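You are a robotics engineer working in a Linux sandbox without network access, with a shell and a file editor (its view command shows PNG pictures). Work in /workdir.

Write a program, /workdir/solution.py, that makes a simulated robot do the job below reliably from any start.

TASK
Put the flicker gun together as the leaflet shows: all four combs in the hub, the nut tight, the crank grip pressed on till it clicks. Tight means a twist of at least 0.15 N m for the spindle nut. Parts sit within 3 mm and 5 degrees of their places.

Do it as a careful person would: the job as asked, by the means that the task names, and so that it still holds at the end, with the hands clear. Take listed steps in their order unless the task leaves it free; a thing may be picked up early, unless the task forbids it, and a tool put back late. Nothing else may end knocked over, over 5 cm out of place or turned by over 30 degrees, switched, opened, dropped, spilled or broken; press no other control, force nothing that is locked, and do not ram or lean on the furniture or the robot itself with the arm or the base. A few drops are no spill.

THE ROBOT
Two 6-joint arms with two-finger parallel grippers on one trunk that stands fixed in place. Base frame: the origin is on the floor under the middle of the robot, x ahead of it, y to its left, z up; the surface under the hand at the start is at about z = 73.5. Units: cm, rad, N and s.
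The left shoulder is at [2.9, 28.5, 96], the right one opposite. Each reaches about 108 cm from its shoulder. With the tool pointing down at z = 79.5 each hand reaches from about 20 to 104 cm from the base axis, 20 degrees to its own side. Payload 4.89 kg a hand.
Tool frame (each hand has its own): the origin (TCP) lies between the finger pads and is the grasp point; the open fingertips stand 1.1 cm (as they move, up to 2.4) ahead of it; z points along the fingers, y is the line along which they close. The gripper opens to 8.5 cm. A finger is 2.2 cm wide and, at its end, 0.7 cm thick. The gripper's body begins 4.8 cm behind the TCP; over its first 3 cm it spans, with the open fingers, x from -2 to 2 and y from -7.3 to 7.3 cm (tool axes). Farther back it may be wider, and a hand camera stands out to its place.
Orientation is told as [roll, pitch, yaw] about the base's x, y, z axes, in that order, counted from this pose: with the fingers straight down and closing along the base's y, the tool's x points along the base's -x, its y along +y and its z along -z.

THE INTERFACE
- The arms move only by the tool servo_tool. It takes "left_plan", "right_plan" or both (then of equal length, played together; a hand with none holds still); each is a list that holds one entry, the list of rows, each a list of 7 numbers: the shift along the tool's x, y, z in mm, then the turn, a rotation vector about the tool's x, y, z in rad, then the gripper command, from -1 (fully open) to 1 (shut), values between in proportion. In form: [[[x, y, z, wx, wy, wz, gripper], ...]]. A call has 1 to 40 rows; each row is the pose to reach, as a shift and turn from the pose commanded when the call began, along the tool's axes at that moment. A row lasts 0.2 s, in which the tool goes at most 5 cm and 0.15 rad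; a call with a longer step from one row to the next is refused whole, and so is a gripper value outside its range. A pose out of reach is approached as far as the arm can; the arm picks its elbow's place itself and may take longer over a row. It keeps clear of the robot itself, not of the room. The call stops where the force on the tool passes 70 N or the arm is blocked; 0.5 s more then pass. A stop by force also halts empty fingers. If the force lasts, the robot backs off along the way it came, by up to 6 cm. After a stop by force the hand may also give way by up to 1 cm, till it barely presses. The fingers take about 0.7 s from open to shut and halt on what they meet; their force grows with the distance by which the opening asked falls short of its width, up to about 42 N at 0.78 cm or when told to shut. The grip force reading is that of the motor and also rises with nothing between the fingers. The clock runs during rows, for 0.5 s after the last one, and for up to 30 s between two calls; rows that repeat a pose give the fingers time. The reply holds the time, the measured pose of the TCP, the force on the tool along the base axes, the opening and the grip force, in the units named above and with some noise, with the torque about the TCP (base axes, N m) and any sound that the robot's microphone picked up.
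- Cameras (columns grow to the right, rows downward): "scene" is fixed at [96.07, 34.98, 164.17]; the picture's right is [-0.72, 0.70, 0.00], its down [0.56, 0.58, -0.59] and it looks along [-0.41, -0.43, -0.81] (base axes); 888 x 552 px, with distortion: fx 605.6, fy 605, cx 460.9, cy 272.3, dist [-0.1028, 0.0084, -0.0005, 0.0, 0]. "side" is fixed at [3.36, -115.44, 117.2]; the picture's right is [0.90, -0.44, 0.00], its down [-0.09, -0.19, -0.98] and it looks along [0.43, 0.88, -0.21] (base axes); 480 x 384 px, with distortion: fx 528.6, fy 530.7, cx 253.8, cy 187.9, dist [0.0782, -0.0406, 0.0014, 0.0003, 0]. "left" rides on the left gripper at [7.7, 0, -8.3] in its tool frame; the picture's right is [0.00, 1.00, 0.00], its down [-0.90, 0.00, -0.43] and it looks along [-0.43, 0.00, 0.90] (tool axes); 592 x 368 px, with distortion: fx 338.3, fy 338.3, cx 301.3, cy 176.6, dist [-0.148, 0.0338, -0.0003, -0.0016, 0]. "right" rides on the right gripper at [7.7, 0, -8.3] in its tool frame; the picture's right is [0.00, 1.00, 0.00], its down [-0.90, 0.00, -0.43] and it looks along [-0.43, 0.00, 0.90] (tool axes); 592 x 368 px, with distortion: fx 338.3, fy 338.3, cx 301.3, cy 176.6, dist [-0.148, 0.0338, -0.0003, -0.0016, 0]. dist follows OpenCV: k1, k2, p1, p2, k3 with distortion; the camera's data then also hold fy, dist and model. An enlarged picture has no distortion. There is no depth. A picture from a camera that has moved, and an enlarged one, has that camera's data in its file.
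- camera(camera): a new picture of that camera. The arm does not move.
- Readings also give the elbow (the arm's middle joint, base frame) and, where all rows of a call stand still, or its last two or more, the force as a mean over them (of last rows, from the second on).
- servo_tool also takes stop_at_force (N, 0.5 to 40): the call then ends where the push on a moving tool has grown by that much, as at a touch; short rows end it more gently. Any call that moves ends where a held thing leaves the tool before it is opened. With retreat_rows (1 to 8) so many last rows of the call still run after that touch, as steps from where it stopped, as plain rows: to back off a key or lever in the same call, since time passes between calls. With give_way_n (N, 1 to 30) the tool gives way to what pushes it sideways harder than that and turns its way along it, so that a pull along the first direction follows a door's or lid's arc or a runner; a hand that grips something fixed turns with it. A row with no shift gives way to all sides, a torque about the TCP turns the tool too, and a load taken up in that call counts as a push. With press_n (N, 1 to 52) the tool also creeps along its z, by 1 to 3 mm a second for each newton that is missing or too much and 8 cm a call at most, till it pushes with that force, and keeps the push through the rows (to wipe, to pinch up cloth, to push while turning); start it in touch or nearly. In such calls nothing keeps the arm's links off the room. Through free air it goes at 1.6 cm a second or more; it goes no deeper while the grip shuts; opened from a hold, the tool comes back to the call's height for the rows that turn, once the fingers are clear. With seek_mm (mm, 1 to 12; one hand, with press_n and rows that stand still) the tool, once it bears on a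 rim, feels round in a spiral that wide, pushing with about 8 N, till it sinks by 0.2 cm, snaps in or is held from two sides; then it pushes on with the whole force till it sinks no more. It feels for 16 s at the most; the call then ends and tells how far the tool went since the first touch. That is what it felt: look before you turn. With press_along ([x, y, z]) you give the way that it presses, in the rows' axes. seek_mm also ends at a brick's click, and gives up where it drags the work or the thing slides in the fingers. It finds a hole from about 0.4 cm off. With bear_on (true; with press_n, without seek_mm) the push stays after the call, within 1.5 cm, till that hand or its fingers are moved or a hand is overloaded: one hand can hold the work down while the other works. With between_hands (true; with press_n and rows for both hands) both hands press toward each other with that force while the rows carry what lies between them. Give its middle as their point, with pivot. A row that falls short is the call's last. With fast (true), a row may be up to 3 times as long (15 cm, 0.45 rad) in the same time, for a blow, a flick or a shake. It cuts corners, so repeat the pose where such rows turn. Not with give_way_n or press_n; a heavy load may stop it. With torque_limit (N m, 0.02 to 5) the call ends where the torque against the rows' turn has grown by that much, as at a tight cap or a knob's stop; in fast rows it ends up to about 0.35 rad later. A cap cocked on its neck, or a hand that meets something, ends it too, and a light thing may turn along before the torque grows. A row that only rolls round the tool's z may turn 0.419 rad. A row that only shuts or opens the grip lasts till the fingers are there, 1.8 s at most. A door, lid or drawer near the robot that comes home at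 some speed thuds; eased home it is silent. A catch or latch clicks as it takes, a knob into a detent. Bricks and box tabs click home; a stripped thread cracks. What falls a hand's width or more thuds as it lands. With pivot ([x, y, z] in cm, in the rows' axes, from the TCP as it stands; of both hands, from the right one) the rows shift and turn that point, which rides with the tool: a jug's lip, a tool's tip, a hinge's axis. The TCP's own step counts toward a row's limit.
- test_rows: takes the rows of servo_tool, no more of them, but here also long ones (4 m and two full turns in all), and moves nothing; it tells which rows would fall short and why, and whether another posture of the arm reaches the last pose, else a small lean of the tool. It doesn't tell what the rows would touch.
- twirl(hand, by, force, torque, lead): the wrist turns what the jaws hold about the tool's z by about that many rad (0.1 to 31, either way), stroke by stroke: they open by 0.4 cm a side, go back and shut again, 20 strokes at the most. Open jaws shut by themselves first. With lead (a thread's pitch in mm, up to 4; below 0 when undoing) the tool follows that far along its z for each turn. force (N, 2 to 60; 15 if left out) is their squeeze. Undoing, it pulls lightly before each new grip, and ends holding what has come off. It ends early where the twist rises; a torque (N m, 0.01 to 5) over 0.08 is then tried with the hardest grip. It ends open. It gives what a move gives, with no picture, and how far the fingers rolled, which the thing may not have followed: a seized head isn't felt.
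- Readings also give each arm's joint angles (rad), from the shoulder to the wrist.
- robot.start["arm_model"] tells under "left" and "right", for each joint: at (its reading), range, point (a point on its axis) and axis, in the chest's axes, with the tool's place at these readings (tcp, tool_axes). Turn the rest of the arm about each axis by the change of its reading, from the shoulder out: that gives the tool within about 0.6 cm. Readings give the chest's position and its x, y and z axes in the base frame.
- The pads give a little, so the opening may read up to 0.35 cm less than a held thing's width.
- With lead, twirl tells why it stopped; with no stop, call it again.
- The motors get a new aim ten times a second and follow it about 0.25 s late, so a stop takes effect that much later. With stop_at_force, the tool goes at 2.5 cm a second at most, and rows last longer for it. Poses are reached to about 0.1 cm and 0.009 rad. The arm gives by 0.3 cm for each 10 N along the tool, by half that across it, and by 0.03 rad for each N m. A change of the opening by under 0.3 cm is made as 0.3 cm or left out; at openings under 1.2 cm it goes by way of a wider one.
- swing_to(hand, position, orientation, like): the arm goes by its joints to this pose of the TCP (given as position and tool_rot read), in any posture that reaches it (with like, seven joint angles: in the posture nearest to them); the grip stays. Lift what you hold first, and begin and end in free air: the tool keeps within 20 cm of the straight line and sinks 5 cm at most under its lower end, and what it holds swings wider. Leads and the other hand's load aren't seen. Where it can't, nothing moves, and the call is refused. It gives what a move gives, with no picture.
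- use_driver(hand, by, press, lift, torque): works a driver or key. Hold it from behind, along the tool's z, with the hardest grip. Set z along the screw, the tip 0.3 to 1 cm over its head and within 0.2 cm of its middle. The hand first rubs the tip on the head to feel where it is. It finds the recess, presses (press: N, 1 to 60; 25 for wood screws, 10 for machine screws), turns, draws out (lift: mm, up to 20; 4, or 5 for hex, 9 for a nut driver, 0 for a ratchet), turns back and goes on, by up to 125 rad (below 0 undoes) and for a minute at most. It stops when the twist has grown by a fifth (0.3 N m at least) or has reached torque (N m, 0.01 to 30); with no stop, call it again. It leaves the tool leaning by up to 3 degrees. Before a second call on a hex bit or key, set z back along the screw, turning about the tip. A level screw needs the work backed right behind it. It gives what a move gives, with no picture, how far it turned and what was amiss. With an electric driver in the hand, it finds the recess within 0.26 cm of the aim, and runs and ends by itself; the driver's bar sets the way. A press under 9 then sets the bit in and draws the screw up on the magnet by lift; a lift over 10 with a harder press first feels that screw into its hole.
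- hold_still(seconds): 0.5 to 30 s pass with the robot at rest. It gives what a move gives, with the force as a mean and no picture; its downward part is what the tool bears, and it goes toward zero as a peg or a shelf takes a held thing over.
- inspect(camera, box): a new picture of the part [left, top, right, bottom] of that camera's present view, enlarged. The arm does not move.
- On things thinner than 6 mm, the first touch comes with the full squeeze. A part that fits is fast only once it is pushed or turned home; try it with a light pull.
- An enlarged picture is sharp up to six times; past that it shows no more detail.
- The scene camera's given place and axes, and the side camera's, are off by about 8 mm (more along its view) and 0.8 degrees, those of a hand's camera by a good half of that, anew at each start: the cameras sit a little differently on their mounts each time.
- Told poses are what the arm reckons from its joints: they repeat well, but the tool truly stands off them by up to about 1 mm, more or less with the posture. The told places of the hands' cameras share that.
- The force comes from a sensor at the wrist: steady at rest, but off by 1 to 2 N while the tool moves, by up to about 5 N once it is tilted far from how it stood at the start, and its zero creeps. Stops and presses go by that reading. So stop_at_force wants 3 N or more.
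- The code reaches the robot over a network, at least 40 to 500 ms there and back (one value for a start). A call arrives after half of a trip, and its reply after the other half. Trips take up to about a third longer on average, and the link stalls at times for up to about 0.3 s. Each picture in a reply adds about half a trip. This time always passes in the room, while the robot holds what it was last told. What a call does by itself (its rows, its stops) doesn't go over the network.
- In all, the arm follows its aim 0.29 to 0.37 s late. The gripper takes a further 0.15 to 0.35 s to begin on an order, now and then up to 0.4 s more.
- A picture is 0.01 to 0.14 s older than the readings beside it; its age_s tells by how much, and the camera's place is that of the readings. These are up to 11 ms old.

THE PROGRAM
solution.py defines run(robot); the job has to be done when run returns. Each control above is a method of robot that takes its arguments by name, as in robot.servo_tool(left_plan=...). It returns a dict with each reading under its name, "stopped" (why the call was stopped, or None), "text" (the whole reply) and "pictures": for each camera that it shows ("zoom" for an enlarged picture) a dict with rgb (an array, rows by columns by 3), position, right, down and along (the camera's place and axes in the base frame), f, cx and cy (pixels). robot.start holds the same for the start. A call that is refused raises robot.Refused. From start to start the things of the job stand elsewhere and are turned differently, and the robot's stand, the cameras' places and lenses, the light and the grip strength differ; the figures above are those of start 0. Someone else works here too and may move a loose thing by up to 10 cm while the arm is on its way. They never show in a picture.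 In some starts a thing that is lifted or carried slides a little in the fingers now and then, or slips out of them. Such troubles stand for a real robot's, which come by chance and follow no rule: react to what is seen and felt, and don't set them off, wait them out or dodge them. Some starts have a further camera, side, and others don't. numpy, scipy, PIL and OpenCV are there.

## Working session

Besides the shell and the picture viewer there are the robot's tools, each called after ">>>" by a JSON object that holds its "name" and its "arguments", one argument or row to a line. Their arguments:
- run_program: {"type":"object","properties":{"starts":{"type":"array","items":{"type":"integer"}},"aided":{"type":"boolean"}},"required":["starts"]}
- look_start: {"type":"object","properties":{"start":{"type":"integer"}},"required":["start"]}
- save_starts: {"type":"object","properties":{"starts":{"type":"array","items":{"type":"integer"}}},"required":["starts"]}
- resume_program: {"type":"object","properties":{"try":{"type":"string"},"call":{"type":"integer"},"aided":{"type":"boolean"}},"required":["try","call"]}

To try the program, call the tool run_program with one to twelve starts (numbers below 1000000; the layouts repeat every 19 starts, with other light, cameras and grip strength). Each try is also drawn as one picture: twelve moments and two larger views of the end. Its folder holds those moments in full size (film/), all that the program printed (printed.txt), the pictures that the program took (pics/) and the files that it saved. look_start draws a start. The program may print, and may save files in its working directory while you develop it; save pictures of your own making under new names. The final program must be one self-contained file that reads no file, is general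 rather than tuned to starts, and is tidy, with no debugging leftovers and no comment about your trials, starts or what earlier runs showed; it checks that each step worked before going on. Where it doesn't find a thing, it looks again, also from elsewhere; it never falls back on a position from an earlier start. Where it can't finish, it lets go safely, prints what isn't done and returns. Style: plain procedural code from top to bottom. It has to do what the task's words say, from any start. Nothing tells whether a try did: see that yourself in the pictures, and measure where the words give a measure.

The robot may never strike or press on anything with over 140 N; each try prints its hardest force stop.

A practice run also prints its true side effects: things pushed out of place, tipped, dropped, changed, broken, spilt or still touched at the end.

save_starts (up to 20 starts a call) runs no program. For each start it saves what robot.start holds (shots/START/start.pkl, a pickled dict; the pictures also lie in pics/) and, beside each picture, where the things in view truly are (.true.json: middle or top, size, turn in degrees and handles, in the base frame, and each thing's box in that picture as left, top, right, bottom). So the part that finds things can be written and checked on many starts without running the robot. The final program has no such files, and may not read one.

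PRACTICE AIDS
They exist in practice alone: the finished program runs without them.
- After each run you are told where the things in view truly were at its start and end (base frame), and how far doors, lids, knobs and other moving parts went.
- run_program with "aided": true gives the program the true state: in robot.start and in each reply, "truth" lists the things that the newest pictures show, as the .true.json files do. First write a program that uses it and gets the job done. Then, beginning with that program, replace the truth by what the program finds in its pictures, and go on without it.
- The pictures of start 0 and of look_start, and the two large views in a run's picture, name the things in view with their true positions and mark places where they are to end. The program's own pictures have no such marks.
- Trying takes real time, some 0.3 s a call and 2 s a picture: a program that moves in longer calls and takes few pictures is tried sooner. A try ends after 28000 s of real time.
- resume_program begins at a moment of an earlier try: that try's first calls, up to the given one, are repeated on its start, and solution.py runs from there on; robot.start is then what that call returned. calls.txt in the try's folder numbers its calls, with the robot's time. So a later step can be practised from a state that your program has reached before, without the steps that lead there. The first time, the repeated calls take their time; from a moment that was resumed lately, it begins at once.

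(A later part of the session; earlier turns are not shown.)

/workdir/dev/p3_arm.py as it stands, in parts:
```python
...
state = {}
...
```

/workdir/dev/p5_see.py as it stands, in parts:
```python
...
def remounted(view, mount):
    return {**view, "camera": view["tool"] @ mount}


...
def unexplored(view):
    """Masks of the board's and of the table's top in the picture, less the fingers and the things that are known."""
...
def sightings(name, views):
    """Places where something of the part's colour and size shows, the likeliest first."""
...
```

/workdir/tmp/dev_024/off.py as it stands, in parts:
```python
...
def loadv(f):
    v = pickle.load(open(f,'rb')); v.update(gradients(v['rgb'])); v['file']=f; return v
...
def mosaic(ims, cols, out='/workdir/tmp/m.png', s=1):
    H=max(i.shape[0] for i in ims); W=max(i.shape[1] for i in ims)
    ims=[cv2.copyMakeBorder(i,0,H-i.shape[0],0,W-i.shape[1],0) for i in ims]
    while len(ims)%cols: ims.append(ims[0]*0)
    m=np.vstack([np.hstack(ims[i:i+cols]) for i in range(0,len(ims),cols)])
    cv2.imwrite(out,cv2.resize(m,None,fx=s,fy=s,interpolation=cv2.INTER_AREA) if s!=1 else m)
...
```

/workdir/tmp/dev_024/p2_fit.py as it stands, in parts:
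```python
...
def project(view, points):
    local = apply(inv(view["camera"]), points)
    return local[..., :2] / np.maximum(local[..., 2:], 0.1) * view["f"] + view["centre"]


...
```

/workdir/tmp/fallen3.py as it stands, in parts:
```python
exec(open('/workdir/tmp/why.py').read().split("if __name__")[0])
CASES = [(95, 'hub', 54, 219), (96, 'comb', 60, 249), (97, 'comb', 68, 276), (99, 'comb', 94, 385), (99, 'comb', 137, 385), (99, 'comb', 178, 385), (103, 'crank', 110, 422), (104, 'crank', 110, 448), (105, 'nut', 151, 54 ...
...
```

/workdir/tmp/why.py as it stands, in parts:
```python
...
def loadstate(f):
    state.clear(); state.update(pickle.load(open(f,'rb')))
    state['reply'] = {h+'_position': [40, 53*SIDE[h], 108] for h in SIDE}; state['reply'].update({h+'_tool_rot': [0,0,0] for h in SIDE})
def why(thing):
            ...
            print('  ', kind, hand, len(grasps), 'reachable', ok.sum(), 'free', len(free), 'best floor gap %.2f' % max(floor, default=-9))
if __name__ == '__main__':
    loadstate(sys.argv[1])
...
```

>>> {"name": "run_program", "arguments": {
  "starts": [95,96,97,98,99,100,102,103,104,105,106,108],
  "aided": true
}}

```text
start 95: the program ran to its end; ended at 489 s after 230 calls; force stops 0; side effects: none; picture: runs/025_start95/film.png
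truly, at the start (base frame, cm): slotted hub middle [44.0, -16.5, 77.7], turned 80.0 degrees; spring comb middle [67.0, -26.8, 78.5], turned -90.0 degrees; spring comb middle [67.0, -38.8, 78.5], turned -90.0 degrees; spring comb middle [74.5, -26.8, 78.5], turned -90.0 degrees; spring comb middle [74.5, -38.8, 78.5], turned -90.0 degrees; flick roller middle [56.0, -36.0, 78.6], turned -90.0 degrees; side cover middle [65.5, 26.2, 76.0], turned -113.0 degrees; crank middle [45.8, 12.3, 75.2], turned -78.0 degrees; spindle nut middle [48.6, 22.2, 75.2], turned 175.0 degrees; crank grip middle [56.8, -22.2, 75.8], turned -120.0 degrees; gun drum middle [63.9, -6.6, 81.1], turned -90.0 degrees; flicker gun work board middle [65.0, -4.0, 74.9], turned -90.0 degrees
truly, at the end (base frame, cm): slotted hub middle [65.6, -4.0, 78.9], turned 90.0 degrees; spring comb middle [67.0, -26.8, 78.5], turned -90.0 degrees; spring comb middle [67.0, -38.8, 78.5], turned -90.0 degrees; spring comb middle [74.5, -26.9, 78.5], turned -90.0 degrees; spring comb middle [74.5, -38.9, 78.5], turned -90.0 degrees; flick roller middle [56.0, -36.0, 78.6], turned -90.0 degrees; side cover middle [65.5, 26.2, 76.0], turned -113.0 degrees; crank middle [45.7, 12.3, 75.2], turned -78.0 degrees; spindle nut middle [48.6, 22.2, 75.2], turned 175.0 degrees; crank grip middle [56.8, -22.2, 75.9], turned -120.0 degrees
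While fitting the hub: the held part slipped from the fingers.
Not fitted: comb, comb, comb, comb, roller, cover, crank, nut, grip.

start 96: the program ran to its end; ended at 667 s after 282 calls; force stops 0; side effects: none; picture: runs/025_start96/film.png
truly, at the start (base frame, cm): slotted hub middle [48.6, -16.6, 78.6], turned 53.0 degrees; spring comb middle [67.0, -26.8, 78.5], turned -90.0 degrees; spring comb middle [67.0, -38.8, 78.5], turned -90.0 degrees; spring comb middle [74.5, -26.8, 78.5], turned -90.0 degrees; spring comb middle [74.5, -38.8, 78.5], turned -90.0 degrees; flick roller middle [56.0, -36.0, 78.6], turned -90.0 degrees; side cover middle [70.4, 22.1, 76.0], turned -78.0 degrees; crank middle [50.0, 22.1, 76.3], turned 111.0 degrees; spindle nut middle [48.4, 33.0, 75.2], turned 57.0 degrees; crank grip middle [51.5, -42.3, 75.8], turned 45.0 degrees; gun drum middle [63.9, -6.6, 81.1], turned -90.0 degrees; flicker gun work board middle [65.0, -4.0, 74.9], turned -90.0 degrees
truly, at the end (base frame, cm): slotted hub middle [65.5, -4.0, 78.9], turned 90.0 degrees; spring comb middle [67.0, -26.9, 78.5], turned -90.0 degrees; spring comb middle [67.0, -38.9, 78.5], turned -90.0 degrees; spring comb middle [69.3, -4.0, 78.9], turned 0.0 degrees; spring comb middle [64.6, -8.7, 76.7], turned -92.0 degrees; flick roller middle [56.0, -36.0, 78.6], turned -90.0 degrees; side cover middle [70.4, 22.1, 76.0], turned -78.0 degrees; crank middle [50.0, 22.1, 76.3], turned 111.0 degrees; spindle nut middle [48.4, 33.0, 75.2], turned 57.0 degrees; crank grip middle [51.5, -42.3, 75.8], turned 45.0 degrees
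While fitting the comb: test drop.
Not fitted: comb, comb, comb, roller, cover, crank, nut, grip.

start 97: the program ran to its end; ended at 782 s after 357 calls; force stops 0; side effects: none; picture: runs/025_start97/film.png
truly, at the start (base frame, cm): slotted hub middle [58.7, -11.5, 78.6], turned -48.0 degrees; spring comb middle [67.0, -11.8, 78.5], turned -90.0 degrees; spring comb middle [67.0, -23.8, 78.5], turned -90.0 degrees; spring comb middle [74.5, -11.8, 78.5], turned -90.0 degrees; spring comb middle [74.5, -23.8, 78.5], turned -90.0 degrees; flick roller middle [56.0, -21.0, 78.6], turned -90.0 degrees; side cover middle [70.8, 45.0, 76.0], turned 15.0 degrees; crank middle [49.3, 49.1, 75.5], turned -139.0 degrees; spindle nut middle [54.5, 24.7, 75.2], turned -144.0 degrees; crank grip middle [45.4, -27.9, 75.2], turned -124.0 degrees; gun drum middle [63.9, 8.4, 81.1], turned -90.0 degrees; flicker gun work board middle [65.0, 11.0, 74.9], turned -90.0 degrees
truly, at the end (base frame, cm): slotted hub middle [65.5, 11.0, 78.9], turned 0.0 degrees; spring comb middle [67.0, -11.9, 78.5], turned -90.0 degrees; spring comb middle [67.0, -23.9, 78.5], turned -90.0 degrees; spring comb middle [65.5, 14.8, 78.9], turned 91.0 degrees; spring comb middle [69.2, 11.0, 78.9], turned 0.0 degrees; flick roller middle [56.0, -21.0, 78.6], turned -90.0 degrees; side cover middle [70.8, 45.0, 76.0], turned 15.0 degrees; crank middle [49.3, 49.1, 75.5], turned -139.0 degrees; spindle nut middle [54.5, 24.7, 75.2], turned -144.0 degrees; crank grip middle [45.4, -27.9, 75.2], turned -124.0 degrees
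While fitting the comb: test drop.
Not fitted: comb, comb, roller, cover, crank, nut, grip.

start 98: the program ran to its end; ended at 832 s after 359 calls; force stops 0; side effects: none; picture: runs/025_start98/film.png
truly, at the start (base frame, cm): slotted hub middle [40.7, -9.2, 77.7], turned -50.0 degrees; spring comb middle [67.0, -21.8, 78.5], turned -90.0 degrees; spring comb middle [67.0, -33.8, 78.5], turned -90.0 degrees; spring comb middle [74.5, -21.8, 78.5], turned -90.0 degrees; spring comb middle [74.5, -33.8, 78.5], turned -90.0 degrees; flick roller middle [56.0, -31.0, 78.6], turned -90.0 degrees; side cover middle [68.4, 28.4, 76.0], turned -87.0 degrees; crank middle [55.2, 38.2, 75.5], turned -85.0 degrees; spindle nut middle [33.2, 14.9, 74.3], turned -22.0 degrees; crank grip middle [55.0, -45.8, 75.4], turned -169.0 degrees; gun drum middle [63.9, -1.6, 81.1], turned -90.0 degrees; flicker gun work board middle [65.0, 1.0, 74.9], turned -90.0 degrees
truly, at the end (base frame, cm): slotted hub middle [65.5, 1.0, 78.9], turned -91.0 degrees; spring comb middle [65.5, -2.8, 78.9], turned -91.0 degrees; spring comb middle [60.8, -13.4, 74.7], turned -110.0 degrees; spring comb middle [65.6, 4.8, 78.9], turned 90.0 degrees; spring comb middle [69.3, 1.0, 78.9], turned 0.0 degrees; flick roller middle [56.0, -31.0, 78.6], turned -90.0 degrees; side cover middle [68.4, 28.4, 76.0], turned -87.0 degrees; crank middle [55.2, 38.2, 75.5], turned -85.0 degrees; spindle nut middle [33.2, 14.9, 74.3], turned -22.0 degrees; crank grip middle [55.0, -45.8, 75.3], turned -169.0 degrees
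While fitting the comb: test drop.
Not fitted: comb, roller, cover, crank, nut, grip.

start 99: the program ran to its end; ended at 1585 s after 660 calls; force stops 0; side effects: none; picture: runs/025_start99/film.png
truly, at the start (base frame, cm): slotted hub middle [70.4, -7.6, 78.6], turned 173.0 degrees; spring comb middle [82.0, -11.9, 78.5], turned -90.0 degrees; spring comb middle [82.0, -23.9, 78.5], turned -90.0 degrees; spring comb middle [89.5, -11.9, 78.5], turned -90.0 degrees; spring comb middle [89.5, -23.9, 78.5], turned -90.0 degrees; flick roller middle [71.0, -21.0, 78.6], turned -90.0 degrees; side cover middle [85.6, 36.2, 76.0], turned -76.0 degrees; crank middle [66.5, 35.5, 76.2], turned 31.0 degrees; spindle nut middle [72.2, 23.8, 75.2], turned -91.0 degrees; crank grip middle [67.6, -26.6, 75.8], turned -43.0 degrees; gun drum middle [78.9, 8.4, 81.1], turned -90.0 degrees; flicker gun work board middle [80.0, 11.0, 74.9], turned -90.0 degrees
truly, at the end (base frame, cm): slotted hub middle [80.5, 11.0, 78.9], turned -180.0 degrees; spring comb middle [51.6, 15.5, 73.8], turned 41.0 degrees; spring comb middle [84.3, 11.1, 78.9], turned 0.0 degrees; spring comb middle [76.7, 11.0, 78.9], turned -180.0 degrees; spring comb middle [80.5, 7.2, 78.9], turned -90.0 degrees; flick roller middle [71.0, -21.0, 78.6], turned -90.0 degrees; side cover middle [85.6, 36.2, 76.0], turned -76.0 degrees; crank middle [66.5, 35.4, 76.2], turned 31.0 degrees; spindle nut middle [72.2, 23.8, 75.2], turned -91.0 degrees; crank grip middle [67.6, -26.6, 75.8], turned -43.0 degrees
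While fitting the comb: test drop.
While fitting the comb: the comb is no longer where it was seen.
While fitting the comb: the comb is no longer where it was seen.
While fitting the comb: the comb is no longer where it was seen.
Not fitted: comb, roller, cover, crank, nut, grip.

start 100: the program ran to its end; ended at 1878 s after 790 calls; force stops 0; side effects: none; picture: runs/025_start100/film.png
truly, at the start (base frame, cm): slotted hub middle [63.5, -25.7, 78.6], turned 149.0 degrees; spring comb middle [77.0, -26.8, 78.5], turned -90.0 degrees; spring comb middle [77.0, -38.8, 78.5], turned -90.0 degrees; spring comb middle [84.5, -26.9, 78.5], turned -90.0 degrees; spring comb middle [84.5, -38.9, 78.5], turned -90.0 degrees; flick roller middle [66.0, -36.0, 78.6], turned -90.0 degrees; side cover middle [82.2, 32.3, 75.9], turned 151.0 degrees; crank middle [65.7, 16.6, 75.5], turned 72.0 degrees; spindle nut middle [41.8, 5.9, 74.3], turned -129.0 degrees; crank grip middle [57.2, -42.6, 75.7], turned 124.0 degrees; gun drum middle [73.9, -6.6, 81.1], turned -90.0 degrees; flicker gun work board middle [75.0, -4.0, 74.9], turned -90.0 degrees
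truly, at the end (base frame, cm): slotted hub middle [75.8, -4.0, 78.9], turned 178.0 degrees; spring comb middle [72.0, -3.8, 78.9], turned 178.0 degrees; spring comb middle [75.7, -7.8, 78.9], turned -91.0 degrees; spring comb middle [76.0, -0.2, 78.9], turned 88.0 degrees; spring comb middle [79.6, -4.0, 78.9], turned -2.0 degrees; flick roller middle [71.3, -6.6, 78.7], turned -134.0 degrees; side cover middle [82.2, 32.3, 75.9], turned 151.0 degrees; crank middle [65.7, 16.6, 75.5], turned 72.0 degrees; spindle nut middle [41.8, 5.9, 74.3], turned -129.0 degrees; crank grip middle [57.2, -42.6, 75.7], turned 124.0 degrees
While fitting the comb: the held part slipped from the fingers.
While fitting the roller: test drop.
While fitting the roller: the roller isn't seen.
While fitting the roller: the roller isn't seen.
While fitting the roller: the roller isn't seen.
Not fitted: roller, cover, crank, nut, grip.

start 102: the program ran to its end; ended at 889 s after 414 calls; force stops 0; side effects: none; picture: runs/025_start102/film.png
truly, at the start (base frame, cm): slotted hub middle [54.0, -33.3, 78.6], turned -62.0 degrees; spring comb middle [72.0, -16.8, 78.5], turned -90.0 degrees; spring comb middle [72.0, -28.8, 78.5], turned -90.0 degrees; spring comb middle [79.5, -16.8, 78.5], turned -90.0 degrees; spring comb middle [79.5, -28.8, 78.5], turned -90.0 degrees; flick roller middle [61.0, -26.0, 78.6], turned -90.0 degrees; side cover middle [75.9, 37.9, 76.0], turned 63.0 degrees; crank middle [56.4, 32.3, 76.3], turned -105.0 degrees; spindle nut middle [38.9, 26.3, 74.3], turned 16.0 degrees; crank grip middle [54.7, -5.7, 75.8], turned -7.0 degrees; gun drum middle [68.9, 3.4, 81.1], turned -90.0 degrees; flicker gun work board middle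 [70.0, 6.0, 74.9], turned -90.0 degrees
truly, at the end (base frame, cm): slotted hub middle [70.5, 6.0, 78.9], turned -1.0 degrees; spring comb middle [70.5, 2.2, 78.9], turned -91.0 degrees; spring comb middle [66.7, 6.1, 78.9], turned 179.0 degrees; spring comb middle [74.3, 5.9, 78.9], turned -1.0 degrees; spring comb middle [70.6, 9.8, 78.9], turned 89.0 degrees; flick roller middle [64.4, 9.5, 78.9], turned 0.0 degrees; side cover middle [68.9, 6.0, 84.1], turned -90.0 degrees; crank middle [56.4, 32.3, 76.3], turned -105.0 degrees; spindle nut middle [38.9, 26.3, 74.3], turned 16.0 degrees; crank grip middle [54.7, -5.7, 75.9], turned -7.0 degrees
While fitting the cover: test drop.
Not fitted: crank, nut, grip.

start 103: the program ran to its end; ended at 1833 s after 802 calls; force stops 0; side effects: none; picture: runs/025_start103/film.png
truly, at the start (base frame, cm): slotted hub middle [60.3, -47.9, 78.6], turned -85.0 degrees; spring comb middle [77.0, -26.8, 78.5], turned -90.0 degrees; spring comb middle [77.0, -38.8, 78.5], turned -90.0 degrees; spring comb middle [84.5, -26.9, 78.5], turned -90.0 degrees; spring comb middle [84.5, -38.9, 78.5], turned -90.0 degrees; flick roller middle [66.0, -36.0, 78.6], turned -90.0 degrees; side cover middle [84.5, 26.3, 76.0], turned -171.0 degrees; crank middle [54.6, 22.8, 74.6], turned 85.0 degrees; spindle nut middle [65.7, 11.1, 75.2], turned 71.0 degrees; crank grip middle [59.7, -14.8, 75.8], turned -95.0 degrees; gun drum middle [73.9, -6.6, 81.1], turned -90.0 degrees; flicker gun work board middle [75.0, -4.0, 74.9], turned -90.0 degrees
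truly, at the end (base frame, cm): slotted hub middle [75.5, -4.0, 78.9], turned -90.0 degrees; spring comb middle [71.8, -4.0, 78.9], turned 180.0 degrees; spring comb middle [75.5, -7.8, 78.9], turned -90.0 degrees; spring comb middle [79.3, -4.1, 78.9], turned 0.0 degrees; spring comb middle [75.5, -0.3, 78.9], turned 90.0 degrees; flick roller middle [69.4, -0.7, 78.9], turned 16.0 degrees; side cover middle [74.0, -4.1, 84.1], turned -90.0 degrees; crank middle [75.4, 1.6, 84.8], turned -2.0 degrees; spindle nut middle [65.7, 11.1, 75.2], turned 71.0 degrees; crank grip middle [59.7, -14.8, 75.8], turned -95.0 degrees
While fitting the comb: the held part slipped from the fingers.
While fitting the comb: the held part slipped from the fingers.
While fitting the crank: test drop.
While fitting the crank: the crank isn't seen.
While fitting the crank: the crank isn't seen.
While fitting the crank: the crank isn't seen.
Not fitted: crank, nut, grip.

start 104: the program ran to its end; ended at 1381 s after 561 calls; force stops 0; side effects: none; picture: runs/025_start104/film.png
truly, at the start (base frame, cm): slotted hub middle [45.6, -30.7, 76.0], turned 92.0 degrees; spring comb middle [72.0, -11.8, 78.5], turned -90.0 degrees; spring comb middle [72.0, -23.8, 78.5], turned -90.0 degrees; spring comb middle [79.5, -11.8, 78.5], turned -90.0 degrees; spring comb middle [79.5, -23.8, 78.5], turned -90.0 degrees; flick roller middle [61.0, -21.0, 78.6], turned -90.0 degrees; side cover middle [78.9, 46.8, 75.9], turned -55.0 degrees; crank middle [51.9, 39.3, 75.5], turned -11.0 degrees; spindle nut middle [61.2, 27.0, 75.2], turned 103.0 degrees; crank grip middle [59.1, -6.9, 75.8], turned 34.0 degrees; gun drum middle [68.9, 8.4, 81.1], turned -90.0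 degrees; flicker gun work board middle [70.0, 11.0, 74.9], turned -90.0 degrees
truly, at the end (base frame, cm): slotted hub middle [70.5, 11.1, 78.9], turned -89.0 degrees; spring comb middle [66.7, 11.1, 78.9], turned 180.0 degrees; spring comb middle [70.5, 7.3, 78.9], turned -89.0 degrees; spring comb middle [74.3, 11.1, 78.9], turned 1.0 degrees; spring comb middle [70.4, 14.9, 78.9], turned 91.0 degrees; flick roller middle [64.3, 14.5, 78.9], turned -26.0 degrees; side cover middle [68.9, 11.1, 84.1], turned -90.0 degrees; crank middle [73.5, 11.1, 86.0], turned 0.0 degrees; spindle nut middle [61.2, 27.0, 75.2], turned 103.0 degrees; crank grip middle [59.1, -6.9, 75.8], turned 34.0 degrees
While fitting the hub: the held part slipped from the fingers.
While fitting the crank: test drop.
Not fitted: nut, grip.

start 105: the program ran to its end; ended at 1327 s after 574 calls; force stops 0; side effects: none; picture: runs/025_start105/film.png
truly, at the start (base frame, cm): slotted hub middle [46.6, -6.8, 77.7], turned -68.0 degrees; spring comb middle [72.0, -21.8, 78.5], turned -90.0 degrees; spring comb middle [72.0, -33.8, 78.5], turned -90.0 degrees; spring comb middle [79.5, -21.8, 78.5], turned -90.0 degrees; spring comb middle [79.5, -33.8, 78.5], turned -90.0 degrees; flick roller middle [61.0, -31.0, 78.6], turned -90.0 degrees; side cover middle [76.5, 29.2, 76.0], turned -1.0 degrees; crank middle [57.6, 24.7, 75.9], turned -3.0 degrees; spindle nut middle [47.6, 19.2, 74.3], turned 32.0 degrees; crank grip middle [59.1, -24.7, 75.8], turned 18.0 degrees; gun drum middle [68.9, -1.6, 81.1], turned -90.0 degrees; flicker gun work board middle [70.0, 1.0, 74.9], turned -90.0 degrees; leaflet middle [99.7, 8.0, 86.8], turned -91.0 degrees
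truly, at the end (base frame, cm): slotted hub middle [70.5, 1.0, 78.9], turned -90.0 degrees; spring comb middle [66.7, 1.0, 78.9], turned 180.0 degrees; spring comb middle [70.5, 4.8, 78.9], turned 90.0 degrees; spring comb middle [74.3, 1.0, 78.9], turned 0.0 degrees; spring comb middle [70.5, -2.8, 78.9], turned -90.0 degrees; flick roller middle [64.4, 4.3, 78.9], turned 15.0 degrees; side cover middle [68.9, 1.0, 84.1], turned -90.0 degrees; crank middle [57.6, 24.7, 75.9], turned -3.0 degrees; spindle nut middle [47.6, 19.2, 74.3], turned 32.0 degrees; crank grip middle [59.1, -24.7, 75.8], turned 18.0 degrees
While fitting the crank: the crank isn't seen.
While fitting the crank: the crank isn't seen.
While fitting the crank: the crank isn't seen.
While fitting the crank: the crank isn't seen.
Not fitted: crank, nut, grip.

start 106: the program ran to its end; ended at 1251 s after 508 calls; force stops 0; side effects: none; picture: runs/025_start106/film.png
truly, at the start (base frame, cm): slotted hub middle [40.0, -10.2, 77.7], turned -24.0 degrees; spring comb middle [67.0, -21.8, 78.5], turned -90.0 degrees; spring comb middle [67.0, -33.8, 78.5], turned -90.0 degrees; spring comb middle [74.5, -21.8, 78.5], turned -90.0 degrees; spring comb middle [74.5, -33.8, 78.5], turned -90.0 degrees; flick roller middle [56.0, -31.0, 78.6], turned -90.0 degrees; side cover middle [69.1, 30.3, 76.0], turned 135.0 degrees; crank middle [50.3, 36.5, 75.5], turned 6.0 degrees; spindle nut middle [50.7, 6.5, 75.2], turned -165.0 degrees; crank grip middle [62.1, -56.1, 75.0], turned -112.0 degrees; gun drum middle [63.9, -1.6, 81.1], turned -90.0 degrees; flicker gun work board middle [65.0, 1.0, 74.9], turned -90.0 degrees
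truly, at the end (base frame, cm): slotted hub middle [65.4, 1.0, 78.9], turned 1.0 degrees; spring comb middle [61.7, 0.9, 78.9], turned -179.0 degrees; spring comb middle [65.3, 4.8, 78.9], turned 91.0 degrees; spring comb middle [65.5, -2.8, 78.9], turned -89.0 degrees; spring comb middle [69.2, 1.0, 78.9], turned 1.0 degrees; flick roller middle [59.4, 4.4, 78.9], turned 15.0 degrees; side cover middle [64.0, 1.0, 84.1], turned -90.0 degrees; crank middle [68.4, 1.0, 86.1], turned -1.0 degrees; spindle nut middle [65.5, 1.0, 87.6], turned 52.0 degrees; crank grip middle [71.6, 0.9, 88.5], turned -156.0 degrees
While fitting the grip: test drop.
The flicker gun is put together.

start 108: the program ran to its end; ended at 1464 s after 545 calls; force stops 0; side effects: none; picture: runs/025_start108/film.png
truly, at the start (base frame, cm): slotted hub middle [66.2, -46.1, 76.0], turned 167.0 degrees; spring comb middle [77.0, -16.8, 78.5], turned -90.0 degrees; spring comb middle [77.0, -28.8, 78.5], turned -90.0 degrees; spring comb middle [84.5, -16.8, 78.5], turned -90.0 degrees; spring comb middle [84.5, -28.8, 78.5], turned -90.0 degrees; flick roller middle [66.0, -26.0, 78.6], turned -90.0 degrees; side cover middle [77.8, 32.9, 76.0], turned 20.0 degrees; crank middle [55.6, 31.7, 75.3], turned -18.0 degrees; spindle nut middle [63.4, 29.7, 75.2], turned -168.0 degrees; crank grip middle [62.9, -33.2, 75.8], turned -105.0 degrees; gun drum middle [73.9, 3.4, 81.1], turned -90.0 degrees; flicker gun work board middle [75.0, 6.0, 74.9], turned -90.0 degrees
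truly, at the end (base frame, cm): slotted hub middle [75.5, 5.8, 78.9], turned -90.0 degrees; spring comb middle [71.8, 5.8, 78.9], turned -180.0 degrees; spring comb middle [79.3, 5.8, 78.9], turned 0.0 degrees; spring comb middle [75.5, 2.1, 78.9], turned -90.0 degrees; spring comb middle [75.5, 9.6, 78.9], turned 90.0 degrees; flick roller middle [69.5, 9.4, 78.9], turned -1.0 degrees; side cover middle [74.0, 5.9, 84.1], turned -91.0 degrees; crank middle [78.5, 5.8, 86.1], turned -1.0 degrees; spindle nut middle [75.6, 5.9, 87.6], turned 111.0 degrees; crank grip middle [79.3, -3.8, 75.8], turned -162.0 degrees
While fitting the grip: test drop.
While fitting the grip: no grasp on the grip is within reach.
While fitting the grip: the grip isn't seen.
While fitting the grip: no grasp on the grip is within reach.
Not fitted: grip.
```

```bash
cd /workdir; grep -E "search crank|surveyed|TROUBLE" runs/025_start105/log.txt | cut -c1-200; echo; grep -E "search crank|surveyed|TROUBLE" runs/024_start105/log.txt | cut -c1-200 | head -20
```

```text
[200|155|c97]    search crank q 0.34 at [ 28.  -71.5  74.6] centre [ 24.46 -71.21  74.87] tilt 30 true [([57.6, 24.7, 75.9], -3.0, 23)] v039
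[219|170|c105]    search crank q 0.37 at [90.2 16.4 75.5] centre [91.41 16.61 75.24] tilt 1 true [([57.6, 24.7, 75.9], -3.0, 23)] v041
[237|183|c112]    search crank q 0.28 at [ 90.  -10.8  75.5] centre [90.9  -8.22 74.43] tilt 28 true [([57.6, 24.7, 75.9], -3.0, 23)] v043
[254|196|c119]    search crank q 0.27 at [90.2  6.3 75.5] centre [90.92  3.75 74.94] tilt 30 true [([57.6, 24.7, 75.9], -3.0, 23)] v045
[264|204|c125]    search crank q 0.32 at [89.5 26.9 75.5] centre [91.61 25.33 74.3 ] tilt 29 true [([57.6, 24.7, 75.9], -3.0, 23)] v047
[264|204|c125] surveyed board [69.93 0.90 74.42] lean 0.0 0.0 head -0.0 missing ['crank']
[773|750|c356] TROUBLE the crank isn't seen < install<assemble<run
[878|828|c400]    search crank q 0.28 at [ 26.9 -71.6  74.6] centre [ 27.86 -75.89  74.69] tilt 16 true [([57.6, 24.7, 75.9], -3.0, 22)] v122
[894|838|c407]    search crank q 0.28 at [90.3 22.8 75.5] centre [91.46 22.47 74.57] tilt 23 true [([57.6, 24.7, 75.9], -3.0, 22)] v124
[905|847|c413]    search crank q 0.28 at [90.1  4.7 75.5] centre [91.01  5.56 74.75] tilt 31 true [([57.6, 24.7, 75.9], -3.0, 22)] v126
[923|860|c420]    search crank q 0.32 at [90.1 -2.9 75.5] centre [91.23 -2.03 75.08] tilt 11 true [([57.6, 24.7, 75.9], -3.0, 22)] v128
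[941|872|c427]    search crank q 0.37 at [60.3 25.  75.5] centre [57.88 24.81 75.18] tilt 10 true [([57.6, 24.7, 75.9], -3.0, 22)] v130
[941|873|c427]    search crank q 0.25 at [75.5  1.  84.7] centre [ 7.289e+01 -2.000e-02  8.484e+01] tilt 11 true [([57.6, 24.7, 75.9], -3.0, 22)] v116
[941|875|c427]    search crank q 0.45 at [73.   5.3 84.7] centre [72.39  4.07 83.44] tilt 5 true [([57.6, 24.7, 75.9], -3.0, 22)] v116
[941|876|c427]    search crank q 0.37 at [68.   5.3 84.7] centre [69.26  3.13 83.62] tilt 14 true [([57.6, 24.7, 75.9], -3.0, 22)] v116
[941|877|c427]    search crank q 0.35 at [65.5  1.  84.7] centre [68.74  3.34 83.1 ] tilt 4 true [([57.6, 24.7, 75.9], -3.0, 22)] v116
[941|878|c427]    search crank q 0.27 at [68.  -3.3 84.7] centre [69.24 -1.65 83.67] tilt 22 true [([57.6, 24.7, 75.9], -3.0, 22)] v116
[941|880|c427]    search crank q 0.31 at [73.  -3.3 84.7] centre [71.19 -1.56 85.1 ] tilt 3 true [([57.6, 24.7, 75.9], -3.0, 22)] v116
[941|881|c427]    search crank q 0.29 at [61.5  1.  84.7] centre [60.98  4.03 83.14] tilt 8 true [([57.6, 24.7, 75.9], -3.0, 22)] v116
[941|881|c427] surveyed board [69.96 0.88 74.39] lean -0.0 0.0 head -0.0 missing ['crank']
[941|881|c427] TROUBLE the crank isn't seen < install<assemble<run
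[1064|970|c473]    search crank q 0.30 at [ 27.8 -71.1  74.6] centre [ 24.45 -68.4   74.8 ] tilt 35 true [([57.6, 24.7, 75.9], -3.0, 22)] v147
[1080|983|c480]    search crank q 0.31 at [90.1  8.6 75.5] centre [89.24  7.71 74.45] tilt 26 true [([57.6, 24.7, 75.9], -3.0, 22)] v149
[1104|997|c488]    search crank q 0.24 at [ 43.7 -71.9  74.6] centre [ 41.94 -73.83  73.85] tilt 18 true [([57.6, 24.7, 75.9], -3.0, 22)] v151
[1119|1007|c495]    search crank q 0.31 at [ 37.2 -72.4  74.6] centre [ 39.98 -76.16  73.54] tilt 6 true [([57.6, 24.7, 75.9], -3.0, 22)] v153
[1136|1019|c502]    search crank q 0.21 at [ 49.  -71.4  74.6] centre [ 45.8  -70.81  74.74] tilt 11 true [([57.6, 24.7, 75.9], -3.0, 22)] v155
[1136|1020|c502]    search crank q 0.27 at [75.6  1.  84.7] centre [72.88  3.49 84.05] tilt 12 true [([57.6, 24.7, 75.9], -3.0, 22)] v141
[1136|1022|c502]    search crank q 0.36 at [73.1  5.3 84.7] centre [72.36  3.16 83.86] tilt 18 true [([57.6, 24.7, 75.9], -3.0, 22)] v141
[1136|1023|c502]    search crank q 0.31 at [68.1  5.3 84.7] centre [70.24  4.39 83.53] tilt 15 true [([57.6, 24.7, 75.9], -3.0, 22)] v141
[1136|1025|c502]    search crank q 0.49 at [65.6  1.  84.7] centre [67.73  2.5  83.49] tilt 13 true [([57.6, 24.7, 75.9], -3.0, 22)] v141
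[1136|1026|c502]    search crank q 0.28 at [68.1 -3.4 84.7] centre [71.51 -2.37 83.73] tilt 14 true [([57.6, 24.7, 75.9], -3.0, 22)] v141
[1136|1028|c502]    search crank q 0.39 at [73.1 -3.4 84.7] centre [72.33 -1.76 83.07] tilt 5 true [([57.6, 24.7, 75.9], -3.0, 22)] v141
[1136|1029|c502]    search crank q 0.33 at [61.6  1.  84.7] centre [60.79  0.33 83.65] tilt 0 true [([57.6, 24.7, 75.9], -3.0, 22)] v141
[1136|1029|c502] surveyed board [69.98 0.97 74.41] lean -0.0 0.0 head -0.0 missing ['crank']
[1136|1029|c502] TROUBLE the crank isn't seen < install<assemble<run
[1240|1109|c544]    search crank q 0.30 at [ 28.1 -71.6  74.6] centre [ 24.72 -71.34  75.31] tilt 32 true [([57.6, 24.7, 75.9], -3.0, 22)] v172
[1259|1121|c552]    search crank q 0.33 at [90.2 19.3 75.5] centre [91.45 16.45 75.09] tilt 1 true [([57.6, 24.7, 75.9], -3.0, 22)] v174
[1277|1135|c559]    search crank q 0.30 at [90.  -6.7 75.5] centre [90.98 -7.61 75.24] tilt 0 true [([57.6, 24.7, 75.9], -3.0, 22)] v176
[1295|1148|c566]    search crank q 0.28 at [90.2  5.2 75.5] centre [90.86  3.89 74.97] tilt 31 true [([57.6, 24.7, 75.9], -3.0, 22)] v178
[1312|1160|c573]    search crank q 0.20 at [43.9 -7.2 74.6] centre [46.03 -8.07 74.04] tilt 7 true [([57.6, 24.7, 75.9], -3.0, 22)] v180
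[1312|1161|c573]    search crank q 0.31 at [75.5  0.9 84.7] centre [72.8  -1.54 84.  ] tilt 18 true [([57.6, 24.7, 75.9], -3.0, 22)] v166
[1312|1162|c573]    search crank q 0.33 at [73.   5.3 84.7] centre [70.56  4.33 83.15] tilt 5 true [([57.6, 24.7, 75.9], -3.0, 22)] v166
[1312|1164|c573]    search crank q 0.39 at [68.   5.3 84.7] centre [67.95  1.9  83.78] tilt 41 true [([57.6, 24.7, 75.9], -3.0, 22)] v166
[1312|1165|c573]    search crank q 0.42 at [65.5  1.  84.7] centre [67.94  0.82 83.69] tilt 26 true [([57.6, 24.7, 75.9], -3.0, 22)] v166
[1312|1166|c573]    search crank q 0.21 at [68.  -3.4 84.7] centre [69.14 -2.01 83.67] tilt 8 true [([57.6, 24.7, 75.9], -3.0, 22)] v166
[1312|1168|c573]    search crank q 0.32 at [73.  -3.4 84.7] centre [72.53 -1.77 84.02] tilt 23 true [([57.6, 24.7, 75.9], -3.0, 22)] v166
[1312|1169|c573]    search crank q 0.32 at [61.5  1.  84.7] centre [58.34  2.37 85.06] tilt 3 true [([57.6, 24.7, 75.9], -3.0, 22)] v166
[1312|1169|c573] surveyed board [69.97 0.96 74.38] lean -0.0 0.0 head -0.0 missing ['crank']
[1312|1169|c573] TROUBLE the crank isn't seen < install<assemble<run

[201|172|c97]    search crank q 0.34 at [ 27.9 -71.5  74.6] centre [ 24.5  -71.28  74.95] tilt 29 true [([57.6, 24.7, 75.9], -3.0, 23)] v039
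[220|192|c105]    search crank q 0.33 at [90.4 16.3 75.5] centre [91.44 16.6  75.27] tilt 1 true [([57.6, 24.7, 75.9], -3.0, 23)] v041
[239|206|c112]    search crank q 0.27 at [ 90.  -10.8  75.5] centre [91.32 -8.28 73.85] tilt 36 true [([57.6, 24.7, 75.9], -3.0, 23)] v043
[256|218|c119]    search crank q 0.28 at [90.3  6.3 75.5] centre [90.93  5.5  75.02] tilt 31 true [([57.6, 24.7, 75.9], -3.0, 23)] v045
[272|230|c126]    search crank q 0.35 at [ 53.3 -71.9  74.6] centre [ 53.03 -75.59  74.76] tilt 31 true [([57.6, 24.7, 75.9], -3.0, 23)] v047
[272|230|c126] surveyed board [70.02 0.85 74.42] lean -0.0 0.0 head -0.1 missing ['crank']
[773|819|c361] TROUBLE the crank isn't seen < install<assemble<run
[867|895|c403]    search crank q 0.29 at [90.3 22.8 75.6] centre [89.34 22.65 74.46] tilt 22 true [([57.5, 24.7, 75.9], -3.0, 22)] v122
[886|908|c410]    search crank q 0.29 at [ 26.9 -71.7  74.7] centre [ 27.93 -75.83  75.01] tilt 9 true [([57.5, 24.7, 75.9], -3.0, 22)] v124
[901|919|c417]    search crank q 0.28 at [90.2  4.8 75.6] centre [89.08  6.82 75.04] tilt 28 true [([57.5, 24.7, 75.9], -3.0, 22)] v126
[919|932|c424]    search crank q 0.34 at [90.1 -3.  75.6] centre [91.27 -3.11 74.97] tilt 11 true [([57.5, 24.7, 75.9], -3.0, 22)] v128
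[936|945|c431]    search crank q 0.67 at [60.3 25.  75.6] centre [57.54 24.69 75.97] tilt 22 true [([57.5, 24.7, 75.9], -3.0, 22)] v130
[936|945|c431] surveyed board [69.97 0.83 74.48] lean -0.0 0.0 head -0.0 missing []
[1041|1049|c477] TROUBLE test drop < put_on<place_part<install<assemble
[1185|1170|c542] surveyed board [70.00 0.92 74.48] lean -0.0 0.0 head -0.1 missing ['nut']
[1185|1170|c542] TROUBLE the nut isn't seen < install<assemble<run
[1316|1286|c603] surveyed board [70.01 0.81 74.49] lean -0.0 0.0 head -0.1 missing ['nut']
[1316|1286|c603] TROUBLE the nut isn't seen < install<assemble<run
[1448|1397|c664] surveyed board [69.98 0.81 74.49] lean 0.0 0.0 head -0.0 missing ['nut']
[1448|1397|c664] TROUBLE the nut isn't seen < install<assemble<run
```

```bash
cd /workdir; sed -n '/DROPPED/,$p' runs/025_start99/log.txt | grep -E "search comb|surveyed|TROUBLE|take|plan|DROPPED" | cut -c1-220 | head -60
```

```text
[629|587|c274] DROPPED comb drum [80.45 10.92 74.45] lean 0.0 -0.0 head -0.5 [([80.5, 7.2, 78.9], -90.0, 1)]
[629|587|c274] TROUBLE test drop < put_on<place_part<install<assemble
[749|679|c328]    search comb q 0.24 at [ 81.9 -12.1  78.5] centre [ 80.96 -10.58  78.  ] tilt 7 true [([80.5, 7.2, 78.9], -90.0, 1)] v105
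[758|687|c332]    search comb q 0.26 at [ 81.9 -24.1  78.5] centre [ 80.91 -22.93  77.38] tilt 7 true [([80.5, 7.2, 78.9], -90.0, 1)] v107
[768|694|c336]    search comb q 0.30 at [ 89.4 -12.1  78.5] centre [ 89.22 -10.48  76.74] tilt 18 true [([80.5, 7.2, 78.9], -90.0, 1)] v109
[779|703|c340]    search comb q 0.23 at [ 89.4 -24.1  78.5] centre [ 88.42 -22.6   78.15] tilt 8 true [([80.5, 7.2, 78.9], -90.0, 1)] v111
[795|719|c345]    search comb q 0.47 at [95.3 14.1 78.5] centre [100.22  10.46  74.68] tilt 47 true [([86.5, 12.8, 83.5], 101.0, 88)] v113
[807|732|c349]    search comb q 0.57 at [98.1 27.8 78.5] centre [98.93 23.02 77.55] tilt 33 true [([86.5, 12.8, 83.5], 101.0, 88)] v115
[834|751|c361] surveyed board [79.91 10.81 74.41] lean 0.0 -0.0 head -0.1 missing []
[834|752|c361]    plan direct left comb cost 1.9 grasp [2.40 0.00 8.46] lean 0.0 -0.0 head 0.0 | pick tilt 33 str 74.7 roll 1.44 | put tilt 0 str 69.1 roll -1.75 cpu 0.1
[843|758|c365]    take comb q 0.33 change [0.33 0.57 -0.23] lean 1.8 -0.3 head 0.1 v121
[843|758|c365] TROUBLE the comb is no longer where it was seen < take<place_part<install<assemble<run
[983|857|c420]    search comb q 0.20 at [ 81.9 -12.1  78.6] centre [ 82.13 -11.53  77.65] tilt 14 true [([80.5, 7.2, 78.9], -90.0, 1)] v142
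[992|862|c424]    search comb q 0.27 at [ 81.9 -24.1  78.6] centre [ 81.92 -24.01  78.04] tilt 1 true [([80.5, 7.2, 78.9], -90.0, 1)] v144
[1001|869|c428]    search comb q 0.28 at [ 89.4 -12.1  78.6] centre [ 89.37 -12.27  78.27] tilt 27 true [([80.5, 7.2, 78.9], -90.0, 1)] v146
[1010|876|c432]    search comb q 0.29 at [ 89.4 -24.1  78.6] centre [ 89.42 -24.02  78.03] tilt 1 true [([80.5, 7.2, 78.9], -90.0, 1)] v148
[1026|889|c437]    search comb q 0.55 at [95.2 14.  78.6] centre [100.13  14.24  75.35] tilt 41 true [([86.5, 12.8, 83.5], 101.0, 88)] v150
[1052|908|c443]    search comb q 0.29 at [ 38.4 -60.5  77.7] centre [ 36.57 -61.55  75.18] tilt 90 true [([80.5, 7.2, 78.9], -90.0, 1)] v152
[1070|924|c448]    search comb q 0.30 at [ 61.7 -61.2  77.7] centre [ 58.2  -63.03  73.21] tilt 101 true [([80.5, 7.2, 78.9], -90.0, 1)] v154
[1087|938|c453]    search comb q 0.32 at [ 46.1 -60.6  77.7] centre [ 43.14 -63.27  76.27] tilt 43 true [([80.5, 7.2, 78.9], -90.0, 1)] v156
[1103|953|c458]    search comb q 0.33 at [65.1 35.  78.6] centre [62.02 32.22 76.67] tilt 91 true [([76.7, 11.0, 78.9], -180.0, 1)] v158
[1192|1015|c493]    search comb q 0.82 at [85.5 10.9 87.4] centre [86.54 12.67 83.52] tilt 88 true [([86.5, 12.8, 83.5], 101.0, 88)] v132
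[1192|1015|c493] surveyed board [79.85 10.78 74.47] lean 0.0 0.0 head 0.0 missing []
[1192|1015|c493]    plan RELAY [54.00 -2.43 73.58] lean -2.5 0.0 head 90.0 left spine cost 5.6 grasp [0.00 -2.68 4.48] lean 53.3 0.0 head -90.0 | pick tilt 39 str 64.2 roll -0.39 | put tilt 53 str 75.2 roll -0.21 cpu 0.1
[1205|1023|c497]    take comb q 0.71 change [0.06 -0.07 -0.02] lean 0.4 -0.3 head -0.9 v170
[1214|1029|c501]    take comb q 0.74 change [0.10 -0.01 0.03] lean -0.2 0.1 head 0.7 v171
[1256|1073|c521]    plan direct left comb cost 1.0 grasp [2.40 0.00 8.46] lean 0.0 -0.0 head 0.0 | pick tilt 3 str 52.4 roll -2.06 | put tilt 0 str 69.2 roll -1.74 cpu 0.1
[1273|1084|c528]    take comb q 0.27 change [0.15 0.18 0.39] lean 1.1 -0.4 head -2.3 v175
[1273|1084|c528] TROUBLE the comb is no longer where it was seen < take<place_part<install<assemble<run
[1392|1174|c580]    search comb q 0.24 at [ 81.9 -12.1  78.5] centre [ 81.64 -12.09  78.77] tilt 1 true [([80.5, 7.2, 78.9], -90.0, 1)] v196
[1401|1182|c584]    search comb q 0.29 at [ 81.9 -24.1  78.5] centre [ 82.09 -22.43  76.97] tilt 14 true [([80.5, 7.2, 78.9], -90.0, 1)] v198
[1411|1189|c588]    search comb q 0.26 at [ 89.4 -12.1  78.5] centre [ 89.   -11.64  78.21] tilt 17 true [([80.5, 7.2, 78.9], -90.0, 1)] v200
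[1421|1196|c592]    search comb q 0.26 at [ 89.4 -24.1  78.5] centre [ 88.71 -24.09  78.51] tilt 12 true [([80.5, 7.2, 78.9], -90.0, 1)] v202
[1437|1210|c597]    search comb q 0.78 at [49.6  1.3 77.6] centre [49.55  0.4  73.74] tilt 91 true [([49.6, 0.4, 73.8], 85.0, 90)] v204
[1504|1254|c625] surveyed board [79.92 10.81 74.42] lean 0.0 -0.0 head 0.0 missing []
[1504|1255|c625]    plan RELAY [53.28 10.28 73.53] lean -1.8 1.8 head 45.0 left spine cost 4.8 grasp [0.00 -2.64 4.61] lean 49.3 0.0 head -90.0 | pick tilt 40 str 40.7 roll -0.53 | put tilt 49 str 70.1 roll 0.25 cpu 0.4
[1517|1262|c631]    take comb q 0.73 change [-0.04 -0.12 -0.05] lean -0.8 0.8 head 0.7 v214
[1530|1268|c635]    take comb q 0.66 change [0.08 -0.05 -0.02] lean -0.6 -0.4 head 0.1 v215
[1571|1306|c654]    plan direct left comb cost 0.9 grasp [2.40 0.00 8.46] lean 0.0 -0.0 head 0.0 | pick tilt 3 str 47.4 roll -1.08 | put tilt 0 str 69.1 roll -1.75 cpu 0.1
[1580|1312|c659]    take comb q 0.09 change [-0.14 0.82 -0.13] lean 2.3 0.8 head 0.3 v219
[1580|1312|c659] TROUBLE the comb is no longer where it was seen < take<place_part<install<assemble<run
```

```bash
cd /workdir; sed -n '/c493\]    plan RELAY/,/c528\] TROUBLE/p' runs/025_start99/log.txt | cut -c1-220; sed -n '/c625\]    plan RELAY/,/c659\] TROUBLE/p' runs/025_start99/log.txt | cut -c1-220; echo; for f in runs/0{16,17,18,19,21,22,23,24,25}_*/log.txt; do grep -A22 "RELAY.*spine" $f 2>/dev/null | awk -v f=$f '/RELAY.*spine/{r=$0; n=0; st=1} st&&/plan direct/{st=2} st==2&&/take comb/{print f, substr(r,index(r,"RELAY")+6,150), "=>", $4, $5; st=0}'; done | sed 's/runs\///; s/\/log.txt//' | cut -c1-200
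```

```text
[1192|1015|c493]    plan RELAY [54.00 -2.43 73.58] lean -2.5 0.0 head 90.0 left spine cost 5.6 grasp [0.00 -2.68 4.48] lean 53.3 0.0 head -90.0 | pick tilt 39 str 64.2 roll -0.39 | put tilt 53 str 75.2 roll -0.21 cpu 0.1
[1205|1023|c497]    take comb q 0.71 change [0.06 -0.07 -0.02] lean 0.4 -0.3 head -0.9 v170
[1214|1029|c501]    take comb q 0.74 change [0.10 -0.01 0.03] lean -0.2 0.1 head 0.7 v171
[1223|1037|c505]    lower True [86.53 10.66 86.3 ] F [0.4 3.4 3.3] w 2.03
[1234|1054|c512]    hold q 0.70 [-0.03 -0.16 -0.35] lean -3.7 -0.3 head 2.0 w 0.82 believed [53.89 -0.16 93.24] [([54.1, -0.1, 93.6], 91.0, 178)] v173 cpu 2
[1252|1071|c519]    lower True [0.06 0.05 -0.37] lean 0.3 0.1 head -0.3 F [ 0.5 -0.4  1.2] w 0.82
[1254|1073|c521]    > servo_tool ['heard: thud'] 
[1256|1073|c521]    plan direct left comb cost 1.0 grasp [2.40 0.00 8.46] lean 0.0 -0.0 head 0.0 | pick tilt 3 str 52.4 roll -2.06 | put tilt 0 str 69.2 roll -1.74 cpu 0.1
[1273|1084|c528]    take comb q 0.27 change [0.15 0.18 0.39] lean 1.1 -0.4 head -2.3 v175
[1273|1084|c528] TROUBLE the comb is no longer where it was seen < take<place_part<install<assemble<run
[1504|1255|c625]    plan RELAY [53.28 10.28 73.53] lean -1.8 1.8 head 45.0 left spine cost 4.8 grasp [0.00 -2.64 4.61] lean 49.3 0.0 head -90.0 | pick tilt 40 str 40.7 roll -0.53 | put tilt 49 str 70.1 roll 0.25 cpu 0.4
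[1517|1262|c631]    take comb q 0.73 change [-0.04 -0.12 -0.05] lean -0.8 0.8 head 0.7 v214
[1530|1268|c635]    take comb q 0.66 change [0.08 -0.05 -0.02] lean -0.6 -0.4 head 0.1 v215
[1542|1275|c642]    lower False [49.05 -1.58 76.48] F [-1.2  3.7  7. ] w 1.99
[1553|1290|c649]    hold q 0.79 [0.06 -0.08 0.08] lean 0.1 -0.4 head 1.3 w 0.82 believed [55.   11.97 93.65] [([54.9, 12.0, 93.6], 47.0, 178)] v217 cpu 2
[1568|1303|c652]    lower True [-0.01 0.01 0.01] lean 0.3 -0.0 head -0.2 F [1.5 0.7 0.6] w 0.82
[1569|1306|c654]    > servo_tool ['heard: thud'] 
[1571|1306|c654]    plan direct left comb cost 0.9 grasp [2.40 0.00 8.46] lean 0.0 -0.0 head 0.0 | pick tilt 3 str 47.4 roll -1.08 | put tilt 0 str 69.1 roll -1.75 cpu 0.1
[1580|1312|c659]    take comb q 0.09 change [-0.14 0.82 -0.13] lean 2.3 0.8 head 0.3 v219
[1580|1312|c659] TROUBLE the comb is no longer where it was seen < take<place_part<install<assemble<run

018_start55 [43.21 -11.10 73.67] lean -2.2 -1.3 head 120.0 right spine cost 5.4 grasp [0.00 -2.68 5.98] lean 53.3 0.0 head -90.0 | pick tilt 37 str 49.0 roll -0.5 => q 0.76
019_start69 [40.28 -3.28 73.50] lean 1.8 1.8 head -45.0 right spine cost 5.3 grasp [0.00 2.64 6.11] lean -49.3 -0.0 head 90.0 | pick tilt 41 str 29.9 roll 0.66 |  => q 0.66
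025_start103 [48.79 2.10 73.59] lean 2.2 1.3 head -60.0 right spine cost 4.8 grasp [0.00 2.64 4.61] lean -49.3 -0.0 head 90.0 | pick tilt 41 str 32.9 roll -0.29 |  => q 0.69
025_start97 [43.72 0.72 73.53] lean 1.8 -1.8 head -135.0 left spine cost 4.9 grasp [0.00 2.64 4.61] lean -49.3 -0.0 head 90.0 | pick tilt 39 str 67.4 roll 2.49 |  => q 0.82
025_start99 [54.00 -2.43 73.58] lean -2.5 0.0 head 90.0 left spine cost 5.6 grasp [0.00 -2.68 4.48] lean 53.3 0.0 head -90.0 | pick tilt 39 str 64.2 roll -0.39 |  => q 0.27
025_start99 [53.28 10.28 73.53] lean -1.8 1.8 head 45.0 left spine cost 4.8 grasp [0.00 -2.64 4.61] lean 49.3 0.0 head -90.0 | pick tilt 40 str 40.7 roll -0.53 |  => q 0.09
```

```bash
cd /workdir; cat > tmp/sight.py <<'E'
exec(open('/workdir/tmp/why.py').read().split("if __name__")[0])
d = sys.argv[1]; c = int(sys.argv[2]); k = int(sys.argv[3]); name = sys.argv[4]
loadstate(d + '/state_c%d.pkl' % c); state['loose'] = [t for t in state['loose'] if t['name'] != name]
views = [loadv(d + '/v%03d_survey_scan.pkl' % i) for i in range(k, k + 9)]
views = [remounted(v, state[v['hand']]['mount']) for v in views]
places = sightings(name, views); print(np.array(places)[:14].round(0).tolist())
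ims = []
for v in views:
    im = v['rgb'][:, :, ::-1].copy(); b, t = unexplored(v)
    for m, col in ((b, (0, 255, 0)), (t, (255, 0, 255))): cv2.drawContours(im, cv2.findContours(np.uint8(m), cv2.RETR_LIST, cv2.CHAIN_APPROX_NONE)[0], -1, col, 1)
    for i, p in enumerate(places[:14]):
        x, y = project(v, p).astype(int); cv2.putText(im, str(i), (int(x), int(y)), 0, 0.7, (0, 0, 255), 2)
    ims.append(im)
mosaic(ims, 3, s=0.85)
E
python3 tmp/sight.py runs/025_start105 125 1 crank
```

```text
[[28.0, -71.0, 75.0], [90.0, 16.0, 75.0], [90.0, -11.0, 75.0], [90.0, 6.0, 75.0], [90.0, 27.0, 75.0], [53.0, -72.0, 75.0], [57.0, 25.0, 75.0], [35.0, -72.0, 75.0], [44.0, -11.0, 75.0], [70.0, -73.0, 75.0], [89.0, 38.0, 75.0], [38.0, -0.0, 75.0], [47.0, -20.0, 75.0], [79.0, 64.0, 75.0]]
```

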